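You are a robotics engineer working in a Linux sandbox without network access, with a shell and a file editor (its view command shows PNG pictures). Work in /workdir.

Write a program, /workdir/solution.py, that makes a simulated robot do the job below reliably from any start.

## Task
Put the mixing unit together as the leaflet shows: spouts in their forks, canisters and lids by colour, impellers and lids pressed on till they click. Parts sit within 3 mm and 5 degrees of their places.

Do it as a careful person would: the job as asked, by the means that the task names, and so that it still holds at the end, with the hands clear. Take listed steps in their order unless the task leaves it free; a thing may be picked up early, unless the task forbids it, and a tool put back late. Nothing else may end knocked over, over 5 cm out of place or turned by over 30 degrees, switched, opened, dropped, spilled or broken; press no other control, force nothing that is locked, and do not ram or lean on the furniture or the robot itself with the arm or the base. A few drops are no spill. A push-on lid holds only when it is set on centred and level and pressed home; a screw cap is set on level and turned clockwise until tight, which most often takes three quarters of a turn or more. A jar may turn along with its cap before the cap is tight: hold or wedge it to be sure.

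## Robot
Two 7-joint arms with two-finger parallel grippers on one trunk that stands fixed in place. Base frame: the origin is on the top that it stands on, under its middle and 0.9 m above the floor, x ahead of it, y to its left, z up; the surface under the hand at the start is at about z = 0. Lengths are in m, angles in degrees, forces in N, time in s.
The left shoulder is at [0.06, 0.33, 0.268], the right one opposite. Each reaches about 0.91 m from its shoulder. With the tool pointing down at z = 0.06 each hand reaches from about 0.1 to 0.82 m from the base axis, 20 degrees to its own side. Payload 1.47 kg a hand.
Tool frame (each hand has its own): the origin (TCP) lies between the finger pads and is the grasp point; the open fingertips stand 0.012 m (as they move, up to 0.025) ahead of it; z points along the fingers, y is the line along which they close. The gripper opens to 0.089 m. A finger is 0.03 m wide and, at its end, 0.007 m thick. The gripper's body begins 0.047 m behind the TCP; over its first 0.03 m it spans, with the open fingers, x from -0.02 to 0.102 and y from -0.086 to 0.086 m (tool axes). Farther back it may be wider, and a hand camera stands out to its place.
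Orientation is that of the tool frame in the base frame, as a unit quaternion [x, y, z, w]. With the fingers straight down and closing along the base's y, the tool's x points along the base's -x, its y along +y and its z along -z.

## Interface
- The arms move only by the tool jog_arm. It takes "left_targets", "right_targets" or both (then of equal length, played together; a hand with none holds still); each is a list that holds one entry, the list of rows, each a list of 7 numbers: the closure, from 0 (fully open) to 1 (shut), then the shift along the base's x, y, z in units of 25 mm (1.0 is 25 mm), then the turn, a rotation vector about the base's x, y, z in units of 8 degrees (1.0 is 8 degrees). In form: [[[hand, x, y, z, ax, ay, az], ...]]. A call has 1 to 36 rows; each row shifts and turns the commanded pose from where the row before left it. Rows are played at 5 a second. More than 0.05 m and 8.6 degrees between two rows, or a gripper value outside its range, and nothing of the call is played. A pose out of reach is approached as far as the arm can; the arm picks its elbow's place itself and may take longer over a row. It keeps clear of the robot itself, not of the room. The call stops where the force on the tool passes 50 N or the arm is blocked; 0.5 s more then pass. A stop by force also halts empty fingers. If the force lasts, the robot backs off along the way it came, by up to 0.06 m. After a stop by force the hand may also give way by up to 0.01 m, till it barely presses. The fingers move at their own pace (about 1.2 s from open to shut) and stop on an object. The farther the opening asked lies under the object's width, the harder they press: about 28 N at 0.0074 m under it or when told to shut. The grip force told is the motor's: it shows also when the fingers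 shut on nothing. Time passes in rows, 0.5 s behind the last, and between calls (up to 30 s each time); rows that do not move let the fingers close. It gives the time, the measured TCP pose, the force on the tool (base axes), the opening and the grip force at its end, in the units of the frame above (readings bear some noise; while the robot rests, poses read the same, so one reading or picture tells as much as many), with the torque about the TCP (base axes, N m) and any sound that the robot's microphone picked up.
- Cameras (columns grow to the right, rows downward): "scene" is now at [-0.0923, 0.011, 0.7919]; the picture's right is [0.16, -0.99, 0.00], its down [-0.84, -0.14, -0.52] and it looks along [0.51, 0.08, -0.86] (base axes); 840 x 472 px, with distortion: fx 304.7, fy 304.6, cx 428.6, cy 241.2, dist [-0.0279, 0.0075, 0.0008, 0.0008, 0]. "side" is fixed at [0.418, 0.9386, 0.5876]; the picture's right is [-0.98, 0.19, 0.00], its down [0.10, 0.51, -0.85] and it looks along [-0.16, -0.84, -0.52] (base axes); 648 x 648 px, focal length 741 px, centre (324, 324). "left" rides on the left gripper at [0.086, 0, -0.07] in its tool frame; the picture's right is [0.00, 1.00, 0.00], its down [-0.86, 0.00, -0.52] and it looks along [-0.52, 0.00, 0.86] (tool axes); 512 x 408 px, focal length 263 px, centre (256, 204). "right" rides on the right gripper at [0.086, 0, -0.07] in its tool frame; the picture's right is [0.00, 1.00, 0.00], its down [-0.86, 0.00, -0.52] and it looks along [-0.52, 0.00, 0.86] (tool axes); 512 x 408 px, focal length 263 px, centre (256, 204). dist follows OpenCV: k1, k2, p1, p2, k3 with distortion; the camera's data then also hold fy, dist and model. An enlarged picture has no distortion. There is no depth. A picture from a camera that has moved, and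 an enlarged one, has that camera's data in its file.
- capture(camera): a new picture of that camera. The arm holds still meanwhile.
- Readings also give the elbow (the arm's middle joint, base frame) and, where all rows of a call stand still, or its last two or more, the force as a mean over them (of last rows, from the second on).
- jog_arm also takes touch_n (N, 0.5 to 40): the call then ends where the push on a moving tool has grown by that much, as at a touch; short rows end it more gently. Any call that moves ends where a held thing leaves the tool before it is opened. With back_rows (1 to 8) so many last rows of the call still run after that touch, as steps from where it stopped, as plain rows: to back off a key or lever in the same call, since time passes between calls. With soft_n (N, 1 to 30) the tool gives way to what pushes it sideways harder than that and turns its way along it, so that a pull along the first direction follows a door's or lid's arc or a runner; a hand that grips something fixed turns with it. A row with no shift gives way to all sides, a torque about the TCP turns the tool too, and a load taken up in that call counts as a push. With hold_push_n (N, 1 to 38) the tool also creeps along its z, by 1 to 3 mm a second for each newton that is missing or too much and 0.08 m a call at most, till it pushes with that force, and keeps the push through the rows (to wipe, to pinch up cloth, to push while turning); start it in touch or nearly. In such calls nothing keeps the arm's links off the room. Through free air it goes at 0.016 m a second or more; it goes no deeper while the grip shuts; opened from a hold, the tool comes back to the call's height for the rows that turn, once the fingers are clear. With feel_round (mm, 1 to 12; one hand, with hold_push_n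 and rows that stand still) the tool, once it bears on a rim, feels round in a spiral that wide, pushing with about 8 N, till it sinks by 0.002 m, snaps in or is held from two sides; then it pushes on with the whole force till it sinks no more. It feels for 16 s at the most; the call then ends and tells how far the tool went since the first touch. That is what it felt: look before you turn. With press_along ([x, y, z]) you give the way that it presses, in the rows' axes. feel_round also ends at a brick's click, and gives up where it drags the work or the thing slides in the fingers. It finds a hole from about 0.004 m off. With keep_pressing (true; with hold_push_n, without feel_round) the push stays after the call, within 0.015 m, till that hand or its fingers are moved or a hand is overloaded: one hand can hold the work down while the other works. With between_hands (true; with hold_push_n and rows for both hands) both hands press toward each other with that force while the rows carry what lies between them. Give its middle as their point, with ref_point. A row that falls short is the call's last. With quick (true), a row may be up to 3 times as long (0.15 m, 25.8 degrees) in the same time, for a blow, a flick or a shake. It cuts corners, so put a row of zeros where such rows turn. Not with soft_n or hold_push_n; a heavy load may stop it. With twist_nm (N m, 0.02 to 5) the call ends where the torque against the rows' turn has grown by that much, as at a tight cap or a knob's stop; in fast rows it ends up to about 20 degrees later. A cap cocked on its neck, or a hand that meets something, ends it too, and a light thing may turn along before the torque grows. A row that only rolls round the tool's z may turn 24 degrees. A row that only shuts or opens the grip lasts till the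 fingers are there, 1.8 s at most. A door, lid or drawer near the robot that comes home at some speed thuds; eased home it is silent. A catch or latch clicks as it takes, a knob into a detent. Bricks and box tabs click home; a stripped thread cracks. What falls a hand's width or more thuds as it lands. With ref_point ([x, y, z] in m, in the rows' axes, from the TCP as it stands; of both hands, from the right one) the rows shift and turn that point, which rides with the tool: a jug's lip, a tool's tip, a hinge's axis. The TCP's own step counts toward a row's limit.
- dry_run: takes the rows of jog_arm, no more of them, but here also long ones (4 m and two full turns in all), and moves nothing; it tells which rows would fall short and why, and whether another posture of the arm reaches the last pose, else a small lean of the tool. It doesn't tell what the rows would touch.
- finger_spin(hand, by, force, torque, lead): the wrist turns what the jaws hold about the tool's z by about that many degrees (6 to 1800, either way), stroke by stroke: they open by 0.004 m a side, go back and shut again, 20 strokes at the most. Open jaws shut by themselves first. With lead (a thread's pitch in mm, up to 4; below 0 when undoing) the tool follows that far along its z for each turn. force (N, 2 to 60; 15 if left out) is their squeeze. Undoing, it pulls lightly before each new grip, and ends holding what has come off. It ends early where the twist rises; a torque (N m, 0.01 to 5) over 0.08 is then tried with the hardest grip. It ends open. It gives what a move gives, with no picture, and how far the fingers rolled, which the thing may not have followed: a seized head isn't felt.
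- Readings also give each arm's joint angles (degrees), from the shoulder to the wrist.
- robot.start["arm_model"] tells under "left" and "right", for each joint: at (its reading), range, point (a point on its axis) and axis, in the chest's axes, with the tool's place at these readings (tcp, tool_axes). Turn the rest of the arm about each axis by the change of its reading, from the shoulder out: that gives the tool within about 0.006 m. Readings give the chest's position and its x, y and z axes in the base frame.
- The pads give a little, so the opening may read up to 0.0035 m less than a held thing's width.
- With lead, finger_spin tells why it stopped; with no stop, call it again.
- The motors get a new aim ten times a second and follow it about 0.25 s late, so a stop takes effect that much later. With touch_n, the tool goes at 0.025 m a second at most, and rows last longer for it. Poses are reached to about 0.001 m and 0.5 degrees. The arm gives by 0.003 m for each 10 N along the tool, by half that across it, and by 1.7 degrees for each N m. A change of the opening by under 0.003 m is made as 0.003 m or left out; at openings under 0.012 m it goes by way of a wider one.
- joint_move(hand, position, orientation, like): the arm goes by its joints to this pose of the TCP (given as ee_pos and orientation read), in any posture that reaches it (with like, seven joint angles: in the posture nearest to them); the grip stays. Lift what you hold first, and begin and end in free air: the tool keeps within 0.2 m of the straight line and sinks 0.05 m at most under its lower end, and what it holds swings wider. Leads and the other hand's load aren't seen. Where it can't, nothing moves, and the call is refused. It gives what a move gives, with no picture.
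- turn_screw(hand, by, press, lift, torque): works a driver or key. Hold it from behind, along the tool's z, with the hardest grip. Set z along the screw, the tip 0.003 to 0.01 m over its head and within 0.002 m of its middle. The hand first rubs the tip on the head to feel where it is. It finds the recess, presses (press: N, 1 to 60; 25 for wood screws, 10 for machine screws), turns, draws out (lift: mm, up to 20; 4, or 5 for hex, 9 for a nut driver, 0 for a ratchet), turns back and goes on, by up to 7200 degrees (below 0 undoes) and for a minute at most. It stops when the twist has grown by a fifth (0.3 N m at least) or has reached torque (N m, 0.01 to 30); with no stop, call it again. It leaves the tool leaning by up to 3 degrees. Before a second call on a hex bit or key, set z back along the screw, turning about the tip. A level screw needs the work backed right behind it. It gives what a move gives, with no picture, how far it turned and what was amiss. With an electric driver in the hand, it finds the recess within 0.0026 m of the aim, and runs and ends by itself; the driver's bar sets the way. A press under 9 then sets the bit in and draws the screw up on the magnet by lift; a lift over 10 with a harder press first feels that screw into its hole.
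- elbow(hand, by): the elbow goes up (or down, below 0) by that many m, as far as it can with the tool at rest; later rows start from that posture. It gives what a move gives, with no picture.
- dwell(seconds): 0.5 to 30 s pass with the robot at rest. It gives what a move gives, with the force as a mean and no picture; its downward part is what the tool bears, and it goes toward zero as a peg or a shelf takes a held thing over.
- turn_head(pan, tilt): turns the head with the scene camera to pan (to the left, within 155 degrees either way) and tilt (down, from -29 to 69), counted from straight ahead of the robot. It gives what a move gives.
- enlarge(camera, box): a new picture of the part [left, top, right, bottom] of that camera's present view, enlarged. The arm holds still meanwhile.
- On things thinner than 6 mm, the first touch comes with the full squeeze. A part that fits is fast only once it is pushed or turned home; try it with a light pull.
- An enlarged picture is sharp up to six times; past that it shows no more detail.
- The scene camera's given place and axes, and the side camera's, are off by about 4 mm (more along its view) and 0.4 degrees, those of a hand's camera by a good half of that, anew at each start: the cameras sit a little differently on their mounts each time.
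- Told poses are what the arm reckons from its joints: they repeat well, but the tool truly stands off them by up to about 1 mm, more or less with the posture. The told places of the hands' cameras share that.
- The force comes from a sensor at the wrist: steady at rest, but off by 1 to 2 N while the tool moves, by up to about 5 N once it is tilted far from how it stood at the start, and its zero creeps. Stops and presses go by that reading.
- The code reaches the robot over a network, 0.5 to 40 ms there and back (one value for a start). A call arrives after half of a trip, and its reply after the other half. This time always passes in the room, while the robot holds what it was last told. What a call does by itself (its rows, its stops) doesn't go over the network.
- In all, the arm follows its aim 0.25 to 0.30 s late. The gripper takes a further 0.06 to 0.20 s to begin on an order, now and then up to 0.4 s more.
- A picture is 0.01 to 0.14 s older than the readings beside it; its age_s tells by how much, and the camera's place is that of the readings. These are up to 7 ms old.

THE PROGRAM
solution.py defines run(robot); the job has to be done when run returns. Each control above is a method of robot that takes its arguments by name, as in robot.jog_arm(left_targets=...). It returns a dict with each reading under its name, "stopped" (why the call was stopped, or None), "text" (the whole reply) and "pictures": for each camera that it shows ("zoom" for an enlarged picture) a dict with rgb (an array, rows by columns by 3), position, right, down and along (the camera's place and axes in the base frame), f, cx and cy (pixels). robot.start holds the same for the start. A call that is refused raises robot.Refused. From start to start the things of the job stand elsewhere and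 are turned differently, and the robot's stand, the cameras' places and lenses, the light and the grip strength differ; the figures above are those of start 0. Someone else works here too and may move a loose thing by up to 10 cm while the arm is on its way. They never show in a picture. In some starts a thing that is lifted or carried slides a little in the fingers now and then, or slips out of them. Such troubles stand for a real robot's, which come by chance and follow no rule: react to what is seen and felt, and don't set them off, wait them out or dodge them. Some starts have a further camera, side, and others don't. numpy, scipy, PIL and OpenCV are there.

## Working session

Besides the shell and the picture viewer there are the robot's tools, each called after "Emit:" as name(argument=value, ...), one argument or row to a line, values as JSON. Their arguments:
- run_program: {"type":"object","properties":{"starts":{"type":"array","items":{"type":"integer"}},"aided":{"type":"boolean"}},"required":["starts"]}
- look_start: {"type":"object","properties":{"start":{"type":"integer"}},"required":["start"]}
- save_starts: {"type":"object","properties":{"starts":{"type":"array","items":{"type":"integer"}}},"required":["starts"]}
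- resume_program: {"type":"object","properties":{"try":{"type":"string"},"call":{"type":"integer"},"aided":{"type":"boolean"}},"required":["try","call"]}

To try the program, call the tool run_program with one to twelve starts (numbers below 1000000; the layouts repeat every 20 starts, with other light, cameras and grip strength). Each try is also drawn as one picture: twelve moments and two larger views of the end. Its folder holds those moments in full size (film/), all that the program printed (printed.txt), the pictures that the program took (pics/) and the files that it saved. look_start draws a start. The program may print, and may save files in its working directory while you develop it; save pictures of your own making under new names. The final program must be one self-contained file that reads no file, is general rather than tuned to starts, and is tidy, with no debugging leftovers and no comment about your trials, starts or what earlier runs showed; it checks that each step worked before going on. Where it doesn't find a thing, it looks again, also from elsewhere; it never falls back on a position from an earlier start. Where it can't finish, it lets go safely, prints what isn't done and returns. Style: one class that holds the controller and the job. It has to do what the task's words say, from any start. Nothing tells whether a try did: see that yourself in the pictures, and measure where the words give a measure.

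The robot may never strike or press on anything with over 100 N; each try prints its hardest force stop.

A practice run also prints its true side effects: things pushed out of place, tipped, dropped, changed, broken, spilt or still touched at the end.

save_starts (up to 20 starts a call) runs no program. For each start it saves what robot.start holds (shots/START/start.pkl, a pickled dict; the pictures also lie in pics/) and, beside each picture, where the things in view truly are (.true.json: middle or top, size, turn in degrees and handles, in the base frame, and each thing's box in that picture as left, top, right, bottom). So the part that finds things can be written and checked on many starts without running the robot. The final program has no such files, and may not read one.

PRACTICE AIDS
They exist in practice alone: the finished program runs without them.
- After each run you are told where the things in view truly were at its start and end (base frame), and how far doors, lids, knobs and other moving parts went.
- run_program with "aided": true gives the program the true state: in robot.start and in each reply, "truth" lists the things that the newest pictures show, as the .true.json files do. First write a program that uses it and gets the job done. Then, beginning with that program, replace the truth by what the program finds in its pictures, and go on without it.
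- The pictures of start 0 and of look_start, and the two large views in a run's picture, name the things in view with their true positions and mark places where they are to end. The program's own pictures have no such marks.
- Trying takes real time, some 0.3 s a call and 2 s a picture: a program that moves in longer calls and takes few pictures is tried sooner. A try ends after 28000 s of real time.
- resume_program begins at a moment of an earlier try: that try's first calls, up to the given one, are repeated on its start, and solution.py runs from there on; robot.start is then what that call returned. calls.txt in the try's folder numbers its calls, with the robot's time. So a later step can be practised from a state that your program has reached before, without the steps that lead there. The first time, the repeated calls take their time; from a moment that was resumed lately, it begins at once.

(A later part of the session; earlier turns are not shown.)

```bash
cd /workdir && wc -l src/*.py && ls tools tmp | head -150
```

```text
  153 src/a_geometry.py
  364 src/b_models.py
  496 src/c_vision.py
  793 src/z_job.py
 1806 total
tmp:
a.png
a.txt
b.png
b.txt
c.png
c.txt
c_vision_old.py
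cal_020_start2.pkl
cal_020_start9.pkl
cal_021_start40.pkl
cal_021_start41.pkl
cal_021_start44.pkl
cal_021_start46.pkl
cal_021_start47.pkl
cal_021_start48.pkl
cal_021_start50.pkl
cal_021_start51.pkl
cal_021_start53.pkl
cal_021_start59.pkl
cal_022_start60.pkl
cal_022_start63.pkl
cal_022_start64.pkl
cal_022_start66.pkl
cal_022_start67.pkl
cal_022_start70.pkl
cal_022_start72.pkl
cal_022_start75.pkl
col.pkl
e1.py
e2.py
e3.py
e4.py
e5.py
e6.py
exp.py
first.py
h.py
jm.py
lim.py
m.png
m1.png
m2.png
par.pkl
par2.pkl
rh.py
rp_a.pkl
rp_b.pkl
scratch136.py
sl_a.pkl
sl_b.pkl
sl_c.pkl
src_022
src_026
src_036
src_037
src_046
src_before_slide
stage.py
t12_0.pkl
t12_44.pkl
t40a.txt
t40b.txt
wb.pkl
z_job_020.py

tools:
ag.py
bf.sh
build.sh
cal.py
col.py
col2.py
col3.py
det.py
det2.py
devbase.py
devhook.py
drop.py
ed.py
ex.py
held.py
hl.sh
hu.py
lg.sh
lib.py
mkresume.py
mont.py
ov.py
pm.py
raw.py
replay.py
rob.py
rob2.sh
rp.sh
scratch.py
shape.py
shape2.py
shape3.py
shape4.py
shape5.py
show.py
side.py
sl.py
sl.sh
sm.sh
sum.sh
t1.py
t10.py
t11.py
t12.py
t13.py
t14.py
t15.py
t16.py
t17.py
t18.py
t19.py
t2.py
t20.py
t3.py
t30.py
t31.py
t32.py
t33.py
t34.py
t35.py
t36.py
t37.py
t38.py
t39.py
t4.py
t40.py
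t41.py
t42.py
t43.py
t44.py
t5.py
t6.py
t7.py
t8.py
t9.py
tr.py
tri.py
wb.py
wb2.py
wb3.py
```

```bash
cd /workdir && cat src/z_job.py | head -480
```

```text
# -------------------------------------------------------------------------------------- the job

class Assembler:
    """The controller and the job. A step that doesn't work raises RuntimeError."""

    def __init__(self, robot):
        self.robot = robot
        self.state = robot.start
        self.aim = {hand: self.tool(hand) for hand in HANDS}
        self.opening = dict.fromkeys(HANDS, FULL_GAP)
        self.parked = dict.fromkeys(HANDS, False)
        self.correction = dict.fromkeys(HANDS, np.eye(4))
        self.gains = {camera: np.ones(3) for camera in ("scene", *HANDS)}
        self.base, self.chassis, self.leaflet = make_robot_base(), make_chassis(), make_leaflet()
        self.parts = make_parts(self.chassis)
        self.trays = []
        self.clutter = []
        self.shunned = []
        self.attempt = 0
        self.hand = None
        self.held = None
        self.hold = None
        self.width = None
        self.clicked = False

    # ---------------------------------------------------------------------------------- readings

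    def tool(self, hand=None):
        hand = hand or self.hand
        pose = shift(*self.state[f"{hand}_ee_pos"])
        pose[:3, :3] = Rotation.from_quat(self.state[f"{hand}_orientation"]).as_matrix()
        return pose

    def gap(self):
        return self.state[f"{self.hand}_finger_gap"]

    def force(self):
        return np.array(self.state[f"{self.hand}_wrist_force"])

    def others(self, *left_out):
        """All things whose places are known, but for those named."""
        things = [self.base, self.chassis, self.leaflet, *self.parts]
        return [item for item in things if item.pose is not None and not any(item is x for x in left_out)]

    def lost(self):
        """The parts whose places are unknown and that are taken to stand upright."""
        return [part for part in self.parts if part.pose is None and not part.upset]

    def lose(self, part):
        """Forgets how a part lies, but not where it was last."""
        if part.pose is not None:
            part.place, part.pose = middle_of(part, part.pose), None

    def floor(self, point):
        return TRAY_FLOOR * (clearance(point, self.trays) < 0)

    def put(self, item, pose):
        """Notes where a thing is. What is mounted on it goes along."""
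        for part in self.parts:
            if part.mounted and part.below is item:
                self.put(part, pose @ inverse(item.pose) @ part.pose)
        item.pose = pose
        if item is self.held:
            self.hold = inverse(self.tool()) @ pose

    # ------------------------------------------------------------------------------------ moving

    def rows(self, poses, length=0.045, angle=8.2):
        """Rows that lead the working hand from its aim through the poses, and the pose after each."""
        rows, passed = [], [self.aim[self.hand]]
        for pose in poses:
            start = passed[-1]
            step = pose[:3, 3] - start[:3, 3]
            swing = Rotation.from_matrix(pose[:3, :3] @ start[:3, :3].T).as_rotvec(degrees=True)
            count = int(max(np.linalg.norm(step) / length, np.linalg.norm(swing) / angle)) + 1
            row = np.r_[1 - self.opening[self.hand] / FULL_GAP, step / count / 0.025, swing / count / 8]
            rows += [row.tolist()] * count
            passed += [between(start, pose, (i + 1) / count) for i in range(count)]
        return rows, passed[1:]

    def move(self, poses, loaded=False, **options):
        """Moves the working hand through the poses. Tells whether a touch, if asked for, ended it.

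        Under load the arm gives, so that the hand is not expected to arrive."""
        rows, passed = self.rows(poses, min(options["touch_n"] * 0.0006, 0.005) if options else 0.045)
        self.parked[self.hand] = False
        for first in range(0, len(rows), 36):
            self.state = self.robot.jog_arm(**{f"{self.hand}_targets": [rows[first:first + 36]]}, **options)
            tool, goal, stopped = self.tool(), passed[first:first + 36][-1], self.state["stopped"]
            astray = distance(tool, goal) > 0.004 and not loaded
            self.aim[self.hand] = tool if stopped or astray else between(goal, tool, 0 if loaded else 0.3)
            self.clicked |= any(sound in str(self.state.get("heard")) for sound in ("snap", "click"))
            if self.held:
                self.held.pose = tool @ self.hold
                if self.gap() < self.width - 0.006:
                    self.held = None
                    raise RuntimeError("it slipped out of the fingers")
            if stopped and "as much as was asked" in stopped:
                return True
            if stopped or astray:
                raise RuntimeError(stopped or "the arm fell short")
        return False

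    def push(self, limit, done):
        """Pushes down, giving way sideways, till done() or up to a force; then takes the push off."""
        rest, first = self.force(), self.tool()
        for _ in range(10):
            *sideways, against = self.force() - rest
            if done() or against > limit - 3 or distance(first, self.tool()) > 0.012:
                break
            step = shift(*0.0002 * np.array(sideways), -min(0.004, 0.0003 * (limit - against)))
            self.move([step @ self.aim[self.hand]], loaded=True)
        self.move([shift(*(self.tool() - first)[:3, 3]) @ first], loaded=True)

    def set_opening(self, opening):
        self.opening[self.hand] = min(opening, FULL_GAP)
        self.move([self.aim[self.hand]], loaded=True)

    def off_base(self, tool):
        """The tool's pose, moved ahead as far as keeps the held part well off the robot's columns."""
        ways = np.outer(np.arange(0, 0.1, 0.005), (1, 0, 0))
        room = clearance(apply(tool @ self.hold, self.held.bulk) + ways[:, None], [self.base]).min(1)
        return shift(*ways[np.argmax(room > 0.05)]) @ tool

    def route(self, end):
        """Poses that take the working hand, with its load, to the end pose over all that is known."""
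        start = self.aim[self.hand]
        wound = SIDE[self.hand] * self.state[f"{self.hand}_joint angles"][6]
        twist = wound + wrap(polar(self.hand, start)[2] - wound)
        points = hand_points(max(self.gap(), self.opening[self.hand]))
        if self.held:
            points = np.r_[points, apply(self.hold, self.held.bulk)]
        others = self.others(self.held, self.base)
        wanted = min(0.02, clearance(apply(end, points), others).min() - 0.002)
        for height in np.arange(min(start[2, 3], end[2, 3], 0.3), 0.36, 0.015):
            first, last = (within_reach(self.hand, shift(z=max(0, height - pose[2, 3])) @ pose)
                           for pose in (start, end))
            poses = sweep(self.hand, first, twist, last, direct=bool(self.held))
            poses = [*map(self.off_base, poses)] if self.held else poses
            swept = apply_each(poses, points)
            if swept[..., 2].min() > 0.08 and clearance(swept, others).min() > wanted:
                break
        return poses + [end]

    def travel(self, end):
        self.move(self.route(end))

    def passes(self, poses):
        """Whether the working hand can go through the poses."""
        reply = self.robot.dry_run(**{f"{self.hand}_targets": [self.rows(poses, 1, 90)[0]]})
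        return not any("fall short" in key for key in reply)

    def reaches(self, *poses):
        """Whether the working hand can travel to the first pose and go on through the others."""
        way = self.route(poses[0])
        return self.passes([*way[:-2:2], *way[-2:], *poses[1:]])

    def lift(self, height=HOVER):
        """Backs the hand off along its axis, or else straight up. A held part goes straight up first."""
        aim, first = self.aim[self.hand], 0.015 * bool(self.held)
        ways = [[shift(z=first) @ aim, shift(z=first) @ aim @ shift(z=first - height)], [aim @ shift(z=-height)]]
        self.move(next(filter(self.passes, ways), [within_reach(self.hand, shift(z=height) @ aim)]))

    def park(self, hand):
        """Takes a hand aside, and there unwinds its shoulder if that has drifted toward its stop."""
        if self.parked[hand]:
            return
        self.hand, self.opening[hand] = hand, FULL_GAP
        self.travel(shift(*SHOULDER[hand], 0.3) @ turn("z", 60 * SIDE[hand]) @ shift(0.38)
                    @ turn("z", -80 * SIDE[hand]) @ DOWN)
        if abs(self.state[f"{hand}_joint angles"][0]) > 70:
            with suppress(self.robot.Refused):
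                self.state = self.robot.joint_move(hand=hand, position=self.state[f"{hand}_ee_pos"],
                                                   orientation=self.state[f"{hand}_orientation"], like=PARKED_JOINTS)
                self.aim[hand] = self.tool()
        self.parked[hand] = True

    def use(self, hand):
        """Makes this the working hand, with its elbow up and the other hand out of its way."""
        self.park(HANDS[hand == "left"])
        self.hand = hand
        sag = ELBOW_HEIGHT - self.state[f"{hand}_elbow"][2]
        if sag > 0.05:
            self.state = self.robot.elbow(hand=hand, by=sag)
            self.aim[hand] = self.tool()

    # ----------------------------------------------------------------------------------- looking

    def look(self, camera=None, points=None, spread=0.95):
        """A view that takes in the points, or else spread focal lengths to each side."""
        camera = camera or self.hand
        whole = make_view(self.robot.start["pictures"][camera])
        middle, half = whole.centre, spread * whole.f * whole.size / whole.size[0]
        if points is not None:
            whole.pose = self.tool(camera) @ CAMERA
            pixels = project(whole, points).clip(0, whole.size)
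            middle = (pixels.min(0) + pixels.max(0)) / 2
            half = whole.size * np.clip(np.max((np.ptp(pixels, axis=0) + 40) / whole.size), 0.3, 1) / 2
        middle = np.clip(middle, half, whole.size - half)
        box = np.r_[middle - half, middle + half].round().astype(int).tolist()
        view = make_view(self.robot.enlarge(camera=camera, box=box)["pictures"]["zoom"], self.gains[camera])
        if camera in HANDS:
            view.pose = self.tool() @ CAMERA @ self.correction[camera]
            view.screens = [SimpleNamespace(model=finger_screen(self.gap()), pose=self.tool())]
        return view

    def look_at(self, item, *more):
        """A view that takes in the thing with some room around it, and any more points."""
        return self.look(points=np.concatenate([apply(item.pose, item.bulk + 0.012 * np.sign(item.bulk)), *more]))

    def viewpoint(self, point, reach, twist):
        """The tool's pose, at a twist, that points the hand's camera at a point from that far away."""
        tool = turn("z", polar(self.hand, shift(*point))[1] + twist) @ DOWN
        tool = shift(*point - apply(tool @ CAMERA, (0, 0, reach))) @ tool
        radius, outward, _ = polar(self.hand, tool)
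        return shift(*max(0, 0.22 - radius) * turn("z", outward)[:3, 0]) @ tool

    def face(self, point, reach, twists):
        """Takes the hand to the viewpoint at the first of the twists that is possible. Tells whether one is."""
        for twist in twists:
            tool = self.viewpoint(point, reach, twist)
            roomy = clearance(apply(tool, hand_points(FULL_GAP)), self.others(self.held)).min() > 0.025
            if roomy and self.reaches(tool):
                self.travel(tool)
                return True
        return False

    def sides(self, point, reach, screens=()):
        """Faces a point from up to three sides in turn, past the screens, and a bit differently at each attempt."""
        def hidden(twist):
            eye = SimpleNamespace(pose=self.viewpoint(point, reach, twist) @ CAMERA, screens=[])
            return np.sum(~unhidden(eye, point + circle(0.018, 0, 12), screens))

        for side in -SIDE[self.hand] * np.array([100, 1, -100]):
            twists = side + np.sign(side) * np.array([0, -15, 15, -30, 30, -45, 45, -60]) + wrap(17 * self.attempt, 50)
            if self.face(point, reach, sorted(twists, key=hidden)):
                yield

    def look_around(self, point, radius):
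        """Close views of what is within a radius of a point."""
        around = point + radius * np.r_[np.eye(3), -np.eye(3)]
        return [self.look(points=around) for _ in self.sides(point, 0.28, self.others())]

    def use_nearest(self, place):
        """Makes the hand that is best placed to look at a place the working one, and has it open."""
        self.use(min(HANDS, key=lambda hand: polar(hand, shift(*place))[0] + 0.12 * (hand != self.hand)))
        self.opening[self.hand] = FULL_GAP

    def assembly(self, item):
        """A thing as it is seen, the chassis along with its parts, and the other things that may hide it."""
        group = [item] + [part for part in self.parts[1:] if part.mounted and item is self.chassis]
        return SimpleNamespace(**dict(vars(item), model=joined(group))), self.others(*group)

    def track(self, view, item, radius=0.011):
        """Measures a thing that is near where it was last seen. Tells whether it is there."""
        spin = 3 * bool(item.repeat or tilt(item.pose) > 5)
        still, free = leeway((5, 5, 0), (0, 0, spin)), leeway((5, 5, 5), (4, 4, spin), item.pose)
        if item is self.held:
            tool, spin, radius = self.tool(), 1.9 * (item.kind == "chamber"), 0.022
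            still, free = leeway((0.2, 0.3, 0), (0, 0, spin), tool), leeway((4, 0.3, 4), (0.3, 2, spin), tool)
            cases = [(free, np.outer(range(-item.swing, item.swing + 1, 4), tool[:3, 1]))]
        elif item is self.chassis or item.mounted:
            cases = [(still, [])]
        else:
            cases = [(still, []), (free, np.outer(range(10, item.repeat, 10), item.pose[:3, 2]))]
            if item.kind == "pan" and item.pose[2, 3] < 1.5 * TRAY_FLOOR:
                radius = 0.05  # Its long sides still match when it has been pushed far along them.
        whole, screens = self.assembly(item)
        score, pose = follow(view, whole, radius, still, cases, screens)
        if item.spout and not item.mounted:
            turned = by_spout(view, item, pose, screens)
            other = refine(view, item, turned, still, screens)
            if other[0] > score + 0.03 or (turned[:3, 0] @ pose[:3, 0] < 0.98 and item is not self.held):
                score, pose = other
        if score > 0.33:
            self.put(item, pose)
        return score > 0.33

    def check(self, part, radius):
        """Looks at a part and measures it. Tells whether it is there; a toppled one is left to the touch."""
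        return self.track(self.look_at(part), part, radius) or tilt(part.pose) > 40

    def spot(self, view, item, place=None, radius=0.25):
        """Looks for a thing around a place, or where it was. Tells whether it was found."""
        place = item.pose[:3, 3] if place is None else place
        score, pose = discover(view, *self.assembly(item), shift(z=self.floor(place)), place, radius)
        if score < item.sure:
            return False
        sight = view.pose[:3, 3] - apply(pose, item.spot)
        self.put(item, shift(*sight * (self.floor(pose[:3, 3]) - pose[2, 3]) / sight[2]) @ pose)
        return True

    def confirm(self, view, item):
        """Makes sure of the chassis or of a part that is mounted on it."""
        if not self.track(view, item):
            self.spot(view, self.chassis)
            raise RuntimeError("the chassis is not where it was")

    def note_trays(self, view):
        """Takes the trays' outlines from the view, unless an earlier one showed clearly more of them."""
        for tray in find_trays(view, self.others(*self.parts)):
            same = [clearance(tray.pose[:3, 3], [old]) < 0.03 for old in self.trays]
            if all(tray.area > 0.9 * old.area for old in itertools.compress(self.trays, same)):
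                self.trays = [tray, *itertools.compress(self.trays, np.logical_not(same))]

    def note_clutter(self, part):
        """Looks what else stands about a part that has got off the trays onto the bench."""
        middle, self.clutter = middle_of(part, part.pose), []
        if clearance(middle, self.trays) > -0.02 and clearance(middle * (1, 1, 0), [self.chassis]) > 0.001:
            self.use_nearest(middle)
            views = self.look_around(middle + (0, 0, 0.02), 0.08)
            if len(views) == 3:
                self.clutter = [find_clutter(views, self.others(), middle)]

    def overview(self):
        """Finds the chassis, the leaflet and the trays with the head's camera."""
        for hand in HANDS:
            self.park(hand)
        self.trays, seen = [], False
        for pan, down in ((0, 56), (20, 62), (-20, 62), (0, 45)):
            self.state = self.robot.turn_head(pan=pan, tilt=down)
            view = self.look("scene", spread=0.72)
            if self.leaflet.pose is None:
                self.spot(view, self.leaflet, (0.4, 0, 0), 0.7)
            if not seen and self.spot(view, self.chassis, (0.4, 0, 0), 0.7):
                gains = white_balance([view], self.chassis, self.others(self.chassis))
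                self.gains["scene"] *= gains / gains.mean()
                seen, view = True, self.look("scene", spread=0.72)
            self.note_trays(view)
            if seen and len(self.trays) > 1 and self.leaflet.pose is not None:
                break
        if not (seen and self.trays):
            raise RuntimeError("the chassis and the trays are not to be seen")

    def calibrate(self, hand):
        """Finds how a hand's camera truly sits, and its colour cast, from views of the chassis."""
        self.use(hand)
        views, seen = [], []
        for _ in self.sides(apply(self.chassis.pose, (0, 0, 0.085)), 0.26):
            view = self.look_at(self.chassis)
            if self.track(view, self.chassis, 0.025) or self.spot(view, self.chassis):
                views.append(view)
                seen.append(self.chassis.pose)
        if len(views) < 2:
            raise RuntimeError("the chassis is not where it was")
        score, correction, pose = camera_error(views, self.chassis, seen, self.others(self.chassis))
        if score < 0.27:
            raise RuntimeError("the views of the chassis don't agree")
        self.correction[hand] = self.correction[hand] @ correction
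        self.put(self.chassis, pose)
        self.gains[hand] *= white_balance(views, self.chassis, self.others(self.chassis))

    def scan(self, place, reach, twist, doubtful):
        """Looks down on a place. Makes sure of the doubtful things in view, and looks for lost parts."""
        self.use_nearest(place)
        if not self.face(place, reach, SIDE[self.hand] * (twist + np.array([0, 40, -40, 80, -80]))):
            return doubtful
        view = self.look()
        shown = [in_frame(view, apply(item.pose, item.corners)).all() for item in doubtful]
        for item in itertools.compress(doubtful, shown):
            if item is self.chassis:
                self.confirm(view, item)
            elif not self.track(view, item):
                self.lose(item)
        self.note_trays(view)
        for part in sorted(self.lost(), key=lambda part: -part.height):
            if part.below.pose is not None:
                self.spot(view, part, place)
        return [item for item, seen in zip(doubtful, shown) if not seen]

    def stocktake(self, *places):
        """Looks at the places, then at the trays from one side after another, till no part is lost."""
        doubtful = [item for item in self.others(self.base, self.leaflet) if places and not item.mounted]
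        for place in places:
            doubtful = self.scan(place, 0.33, 0, doubtful)
        for reach, twist in ((0.36, 0), (0.3, -80), (0.3, 80)):
            for tray in sorted(self.trays, key=lambda tray: -SIDE[self.hand] * tray.pose[1, 3]):
                if self.lost():
                    doubtful = self.scan(tray.pose[:3, 3], reach, twist, doubtful)
        for part in self.lost():
            part.upset = part.below.pose is not None

    def examine(self, part, middle, wide):
        """Finds how a part lies about a point, from close views or else the wide ones. Tells whether it is there."""
        views = self.look_around(middle, 1.3 * part.radius) + wide
        evidence, score, pose = tumble(views[:3], part, self.others(), middle)
        if evidence > 0 and score > 0.5 - 0.01 * self.attempt:
            part.pose = pose if tilt(pose) > 2 else shift(*pose[:3, 3]) @ turn("z", heading(pose))
        return part.pose is not None

    def hunt(self, part):
        """Points at which a part may lie anyhow, each with wide views of it.

        They are sought about where it was last, and at every fourth attempt everywhere."""
        last = (self.chassis.pose[:3, 3] if part.place is None else part.place)[:2]
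        places = np.array([last, *itertools.product((0.05, 0.3, 0.55), (-0.5, -0.17, 0.17, 0.5))])
        places = np.insert(places[np.linalg.norm(places - last, axis=1).argsort()], 2, 0.06, axis=1)
        for index, place in enumerate(places if self.attempt % 4 == 3 else places[:3]):
            self.use_nearest(place)
            views = [self.look() for _ in self.sides(place, 0.33)]
            for middle in clumps(views, part, self.others(), place) if len(views) > 1 else []:
                evidence, score, pose = tumble(views, part, self.others(), middle)
                if evidence > 0 and score > 0.42:
                    yield middle_of(part, pose), views
            if views and not index and part.kind == "lid":
                yield apply(self.chassis.pose, BETWEEN_CANISTERS), views

    def locate(self, part):
        """Finds a part if its place is unknown: upright on a tray, or else lying anyhow."""
        if part.pose is None and not part.upset:
            self.stocktake()
        if part.pose is None and not any(self.examine(part, *suspect) for suspect in self.hunt(part)):
            raise RuntimeError("it is not to be seen")

    # ---------------------------------------------------------------------------------- planning

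    def room(self, part, tools, opening):
        """For each tool pose, how far the hand is from touching anything but the part."""
        points = apply_each(tools, hand_points(opening))
        return np.min([clearance(points, self.others(part, self.base) + self.clutter),
                       clearance(points, [self.base]) - 0.025,
                       2 * (points[..., 2] - self.floor(points)) - 0.001], axis=(0, 2))

    def shuns(self, hand, tool):
        """Whether a tool pose is much like one that has already failed."""
        return any(hand == other and distance(bad, tool) < 0.012 and np.abs(bad - tool).max() < 0.19
                   for other, bad in self.shunned)

    def options(self, hand, part, tools, width, play, costs):
        """Each tool pose, with that much play beside a width, as (cost, hand, pose, width, opening).

        To the given costs come those for being cramped, strained, or low over the bench's unknown things."""
        opening = min(width + 2 * play, FULL_GAP)
        joint = wrist_joint(hand, tools)
        room = np.minimum(joint[:, 2] - 0.075, clearance(joint, self.others(part, self.base)) - 0.05)
        for back in (0, 0.03, 0.06):
            free = room > -0.001
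            room[free] = np.minimum(room[free], self.room(part, tools[free] @ shift(z=-back), opening))
        cramp = np.where(room < play / 3 - 0.001, np.inf, (np.clip(0.012 - room, 0, 1) / 0.006) ** 2)
        rear = apply_each(tools, hand_points(0)[hand_points(0)[:, 2] < -0.06])
        risk = np.max((0.08 - rear[..., 2]).clip(0) * (clearance(rear, self.trays) > 0), axis=1) / 0.01
        return [(cost + strain(hand, tool) + 40 * self.shuns(hand, tool), hand, tool, width, opening)
                for cost, tool in zip(cramp + risk + costs, tools)]

    def seatings(self, hand, part, grip):
        """The options for seating a part with this grip. The camera sees the seat best from the chassis's front."""
        tools = shift(z=part.drop) @ alike(part, part.below.pose @ part.seat) @ grip
        aside = np.abs([wrap(heading(tool) - heading(self.chassis.pose)) for tool in tools])
        costs = aside / 80 + (aside / 130) ** 4 if tilt(grip) > 128 else np.inf
        return self.options(hand, part, tools, part.width / 1000, 0.0015, costs)

    def takings(self, part, poses):
        """The options for taking the part at each pose. A grip that can't seat it as well costs extra."""
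        options = []
        for hand, (grip, cost) in itertools.product(HANDS, grips(part)):
            cost += min(30, *(option[0] for option in self.seatings(hand, part, grip))) + 0.5 * (hand != self.hand)
            options.append(self.options(hand, part, poses @ grip, part.width / 1000, PLAY, cost))
        return list(zip(*options))

    def pickings(self, part):
        """The options for taking the part as it lies."""
        options = []
        if tilt(part.pose) < 40:
            options += itertools.chain(*self.takings(part, alike(part, part.pose)))
        for width, frames in jaws(part) if part.upset else []:
            if ways := list(odd_grips(part, width, frames)):
                tools, costs = map(np.array, zip(*ways))
                costs += 30 * (width + PLAY > FULL_GAP)
                for hand, (play, cost) in itertools.product(HANDS, ((PLAY, 48), (PLAY / 2, 60))):
                    options += self.options(hand, part, part.pose @ tools, width, play, costs + cost)
        return options

    def choose(self, options):
        """The tool pose of the cheapest option that its hand reaches, or None. That hand then works."""
        earlier, self.shunned = self.shunned, []
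        for cost, hand, tool, width, opening in sorted(options, key=lambda option: option[0]):
            if cost < np.inf and len(self.shunned) < 50 and not self.shuns(hand, tool):
                self.use(hand)
```

```bash
cd /workdir && sed -n 476,800p src/z_job.py
```

```text
        """The tool pose of the cheapest option that its hand reaches, or None. That hand then works."""
        earlier, self.shunned = self.shunned, []
        for cost, hand, tool, width, opening in sorted(options, key=lambda option: option[0]):
            if cost < np.inf and len(self.shunned) < 50 and not self.shuns(hand, tool):
                self.use(hand)
                self.width = self.width if self.held else width
                if not self.held and self.opening[hand] != opening:
                    self.set_opening(opening)
                if self.reaches(tool @ shift(z=-HOVER), tool):
                    break
                self.shunned.append((hand, tool))
        else:
            tool = None
        self.shunned += earlier
        return tool

    # ------------------------------------------------------------------------------------ taking

    def approach(self, part):
        """Takes a hand to just short of the part, and returns the tool's pose for gripping it."""
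        self.note_clutter(part)
        for _ in range(3):
            planned = part.pose
            pick = self.choose(self.pickings(part))
            if pick is None:
                self.shove(part)
                raise RuntimeError("no hand could take it where it lay")
            self.shunned.append((self.hand, pick))
            self.travel(pick @ shift(z=-HOVER))
            if not self.check(part, 0.011):
                break
            if misfit(part, planned) < 0.01:
                pick = part.pose @ inverse(planned) @ pick
                self.move([pick @ shift(z=0.02 - HOVER)], touch_n=6)
                return pick
        raise RuntimeError("it is not where it was")

    def take(self, part):
        pick = self.approach(part)
        planned, opening = part.pose, self.opening[self.hand]
        for _ in range(2):
            if not self.move([pick], touch_n=5) or distance(self.tool(), pick) < 0.005:
                break
        else:
            raise RuntimeError("something is in the fingers' way")
        if not self.check(part, 0.004) or misfit(part, planned) > 0.012:
            raise RuntimeError("it is not where it was")
        part.upset = True
        self.set_opening(0)
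        if abs(self.gap() - self.width) > 0.004 or not self.check(part, 0.004):
            self.let_go(max(0.002, (opening - self.gap()) / 2))
            raise RuntimeError("the fingers did not close on it")
        self.held, self.hold = part, inverse(self.tool()) @ part.pose
        self.lift()

    def let_go(self, play):
        self.held = None
        self.set_opening(self.gap() + 2 * play)
        self.lift(0.045)

    def touch(self, part, point, way=(0, 0)):
        """Lowers the tips of the shut fingers by touch to a point, from where they have room to go on that way.

        Returns the tool's pose that has them at the point, or None if no hand gets there."""
        spins, leans = np.transpose([*itertools.product(range(-180, 180, 15), (0, -25, 25))])
        tools = shift(*point) @ [turn("z", heading(self.tool()) + spin) @ turn("y", lean)
                                 @ shift(-0.015 * np.sign(lean), 0, fingertip(0)) @ DOWN
                                 for spin, lean in zip(spins, leans)]
        room = np.min([self.room(part, shift(*step) @ tools, 0) for step in np.linspace(0, way, 4)], axis=0)
        costs = np.where(room > 0.1 * np.linalg.norm(way) - 0.001, np.abs(spins) / 30 + np.abs(leans), np.inf)
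        tool = self.choose(option for hand in HANDS
                           for option in self.options(hand, part, tools, 0, 0, costs + 4 * (hand != self.hand)))
        if tool is not None:
            self.travel(shift(z=0.025) @ tool)
            self.move([shift(z=0.01) @ tool])
            self.move([shift(z=-0.005) @ tool], touch_n=3)
        return tool

    def strokes(self, part):
        """Ways to shift a part with the fingertips, the best first: where they come down, and how they go on.

        If it is near its seat, it is drawn there by its top. Otherwise it is pushed into the open."""
        corners, middle = apply(part.pose, part.corners), middle_of(part, part.pose)
        others = self.others(part) + self.clutter
        top = corners[corners[:, 2] > corners[:, 2].max() - 0.002].mean(0)
        top[:2] += (middle - top)[:2] / 4
        seats = alike(part, part.below.pose @ part.seat) @ inverse(part.pose)
        way = min(apply_each(seats, top[None])[:, 0] - top, key=np.linalg.norm)
        if np.linalg.norm(way) < 0.03 and tilt(part.pose) < 30:
            yield top, way[:2]
        ways = circle(0.06, 0, 24)
        space = clearance(corners + ways[:, None], others)
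        free = space.min(1) > min(0, clearance(corners, others).min()) - 0.004
        space = np.minimum(space, np.abs(clearance(corners + ways[:, None], self.trays))).mean(1)
        ways = ways[free][np.argsort(-space[free])]
        for aside, way in itertools.product((0, -0.012, 0.012), ways):
            behind = 0.02 - np.min((corners - middle) @ unit(way))
            yield middle - behind * unit(way) + np.cross(unit(way), (0, 0, aside)), way[:2]
        for way in ways:
            yield top, way[:2] / 2

    def shove(self, part):
        """Shifts a part that can't be taken where it lies."""
        part.upset = True
        for point, way in self.strokes(part):
            tool = self.touch(part, point, way)
            if tool is not None:
                start = shift(z=-0.002) @ self.tool() if self.state["stopped"] else tool
                self.move([start], loaded=True)
                self.move([shift(*way) @ start], loaded=True, touch_n=12)
                self.move([shift(z=0.03) @ self.aim[self.hand]])
                return

    def free_places(self, part):
        """Where the part can stand for a while on a tray."""
        steps = range(-120, 121, 20)
        places = np.array([shift(z=TRAY_FLOOR) @ tray.pose @ at(x, y) @ turn("z", angle) for tray, x, y, angle
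                           in itertools.product(self.trays, steps, steps, range(0, 360, 30))])
        places = places[clearance(apply_each(places, part.bulk), self.trays).max(1) < -0.018]
        places = places[clearance(apply_each(places, part.bulk), self.others(part)).min(1) > 0.012]
        return np.random.default_rng(0).permutation(places)[:250]

    def standings(self, part):
        """The options for standing the held part where it can be taken with a better grip.

        The long pan goes across an empty bay. A part that is held askew goes on edge, as upright as may be."""
        grip, options = inverse(self.hold), []
        lean = 180 - tilt(grip)
        places = self.free_places(part)
        if part.kind == "pan" and lean < 45:
            places = np.array([self.chassis.pose @ at(-64, y, 124.1) @ turn("z", angle)
                               for y in (-50, 50) for angle in (-90, 90)])
        later = np.array([min(45, *(option[0] for option in ways)) for ways in self.takings(part, places)])
        ways = itertools.product({max(0, lean - limit) for limit in (68, 55, 42, 25)}, (0, 0.012, 0.025))
        if abs(grip[2, 1]) > 0.7:  # A finger is under its foot, so it must nearly balance on its edge.
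            ways = [(np.degrees(np.arctan2(part.width / 1000, part.height)) - 8, 0)]
        for left, fall in ways:
            poses = shift(z=fall) @ places @ tipped(part, grip, left)
            bulk = apply_each(poses, part.bulk)
            space = np.minimum(clearance(bulk, self.others(part)), -clearance(bulk, self.trays)).min(1).clip(1e-4)
            options += self.options(self.hand, part, poses @ grip, self.width, 0.004,
                                    later + left + 500 * fall + 0.15 * bool(left) / space)
        return options

    def set_down(self, part):
        tool = self.choose(self.standings(part))
        if tool is None:
            raise RuntimeError("there is no place to set it down")
        place = tool @ self.hold
        on_bay = place[2, 3] > 0.12
        level = tilt(place) < 1 and (on_bay or place[2, 3] < 2 * TRAY_FLOOR)
        self.travel(shift(z=0.03) @ tool @ shift(z=-0.04))
        if level:
            view = self.look()
            self.track(view, part)
            if on_bay:
                self.confirm(view, self.chassis)
            tool = shift(z=-0.008) @ place @ inverse(self.hold)
        self.move([shift(z=0.028) @ tool, tool], touch_n=3)
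        self.let_go(0.004)
        if not level:
            self.lose(part)

    # ---------------------------------------------------------------------------------- mounting

    def over(self, seat, height):
        """The tool's pose that holds the part that high above its seat."""
        return shift(z=height) @ self.held.below.pose @ seat @ inverse(self.hold)

    def height_over(self, seat):
        return (self.tool() - self.over(seat, 0))[2, 3]

    def bring(self, part, seat):
        """Carries the part to just above its seat, seen to be in line with it."""
        top = max(apply(item.pose, item.corners)[:, 2].max() for item in self.others(part, self.base, self.leaflet))
        planned = self.over(seat, 0.02)
        self.travel(self.over(seat, max(top + 0.015 - (part.below.pose @ seat)[2, 3], 0.05)))
        view = self.look()
        if not self.track(view, part):
            raise RuntimeError("it can't be seen in the fingers")
        self.confirm(view, part.below)
        for _ in range(4):
            goal = self.over(seat, 0.02)
            if tilt(inverse(planned) @ goal) > 10:
                raise RuntimeError("it has turned in the fingers")
            if self.move([goal], touch_n=6):
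                raise RuntimeError("something is in its way")
            view = self.look_at(part, apply(part.below.pose @ seat, 0.05 * np.r_[np.eye(3), -np.eye(3)]))
            if not (self.track(view, part, 0.008) and self.track(view, part.below, 0.004)):
                raise RuntimeError("it can't be seen over its seat")
            if distance(self.over(seat, 0.02), goal) < 0.003:
                return
        raise RuntimeError("it keeps shifting in the fingers")

    def insert(self, part, seat):
        """Lowers the part by touch till it, or the fingers, can go no lower. Off a rim, it feels around."""
        heights = np.arange(0.018, -0.0041, -0.0005)
        way = np.array([self.over(seat, height) for height in heights])
        spare = 0.002 * (part.kind == "pan")  # Beside the pan, a finger would land squarely on the deck.
        lowest = np.flatnonzero(self.room(part, shift(z=-spare) @ way, self.gap()) > 0.0004).max(initial=0)
        if heights[lowest] > part.drop + spare + 0.003:
            raise RuntimeError("the fingers are in its way")
        rest = max(heights[lowest], part.click)
        self.clicked = False
        for offset in ((0, 0), (2, 0), (-2, 0), (0, 1.5), (0, -1.5), (4, 0), (-4, 0)):
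            aside = at(*turn("z", heading(way[0]))[:2, :2] @ offset)
            self.move([aside @ way[0], aside @ way[lowest]], touch_n=4)
            self.push(10, lambda: self.height_over(seat) < rest + 0.0015)
            if self.height_over(seat) < rest + 0.0028:
                return
            self.move([aside @ way[0]])
        raise RuntimeError("it does not go onto its seat")

    def press(self, part):
        """Presses the part home. Without a click, the height at which it stays tells."""
        tool = self.touch(part, apply(part.pose, (0, 0, part.height)))
        if tool is None:
            raise RuntimeError("no hand can get at it")
        self.push(41 if part.click else 8, lambda: self.clicked)
        proud = (self.tool() - tool + part.pose - part.below.pose @ part.seat)[2, 3]
        self.move([shift(z=0.04) @ tool])
        if not self.clicked and abs(proud) > (part.click / 2 or 0.002):
            raise RuntimeError("it does not go home")

    def seated(self, part):
        """Whether the part, as last seen, stands on its seat."""
        seat = part.below.pose @ part.seat
        proud = apply(inverse(seat) @ part.pose, part.corners)[:, 2].max() - part.height
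        return (not self.held and proud < 0.0028 + part.click
                and misfit(part, seat) < 0.003 + 0.05 * part.radius + part.click)

    def fetch(self, part):
        """Takes the part, anew if need be, in a grip that can seat it. Returns its pose on what it will rest on."""
        for _ in range(5):
            self.locate(part)
            if not self.held:
                self.take(part)
            tool = self.choose(self.seatings(self.hand, part, inverse(self.hold)))
            if tool is not None:
                return inverse(part.below.pose) @ shift(z=-part.drop) @ tool @ self.hold
            self.set_down(part)
        raise RuntimeError("no grip serves to seat it")

    def mount(self, part):
        self.locate(part)
        home = self.clicked = False
        if not self.seated(part):
            seat = self.fetch(part)
            self.bring(part, seat)
            self.insert(part, seat)
            home = self.clicked if part.click else self.height_over(seat) < 0.0028
            self.let_go(0.0016 if part.kind == "pan" else 0.004)
            part.pose = part.below.pose @ seat
            if not (self.check(part, 0.004) and self.seated(part)):
                raise RuntimeError("it is not on its seat")
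        if not home and (part.drop or part.click):
            self.press(part)
        part.mounted, part.pose = True, part.below.pose @ part.seat
        self.shunned, self.clutter = [], []

    # ------------------------------------------------------------------------------ the whole job

    def recover(self, part, regrasp):
        """Lifts the hand clear and, unless it goes on holding the part, finds out where things are now."""
        if self.tool()[2, 3] < 0.25:
            self.lift()
        if self.held and regrasp:
            self.set_down(part)
        if part is None:
            self.overview()
        elif not self.held:
            places = [apply(item.pose, item.spot) for item in (self.chassis, part) if item.pose is not None]
            if part.upset:
                self.lose(part)
            self.stocktake(*np.minimum(places, (1, 1, 0.12)))

    def persist(self, step, part=None, attempts=10):
        """Does a step, starting it afresh after each setback."""
        for attempt in range(attempts):
            self.attempt = attempt
            try:
                if attempt:
                    self.recover(part, attempt % 2 == 0)
                return step()
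            except (RuntimeError, self.robot.Refused) as setback:
                print(f"{part.name if part else 'survey'}: {setback}")
        raise RuntimeError("too many setbacks")

    def withdraw(self):
        """Stands down what is still held, on a tray or else right where it is, and takes the hand clear."""
        if self.held:
            try:
                self.lift()
                self.set_down(self.held)
            except RuntimeError:
                if self.held:
                    self.move([shift(z=-self.held.pose[2, 3]) @ self.tool()], touch_n=3, loaded=True)
                    self.let_go(PLAY)
        self.park(self.hand)

    def run(self):
        try:
            self.persist(self.overview)
            for hand in HANDS:
                self.persist(lambda: self.calibrate(hand))
            self.persist(self.stocktake)
            for part in self.parts:
                self.persist(lambda: self.mount(part), part)
        except RuntimeError:
            print("Not mounted:", ", ".join(part.name for part in self.parts if not part.mounted))
        try:
            self.withdraw()
        except (RuntimeError, self.robot.Refused) as setback:
            print(f"The hand is not clear: {setback}")


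def run(robot):
    Assembler(robot).run()
```

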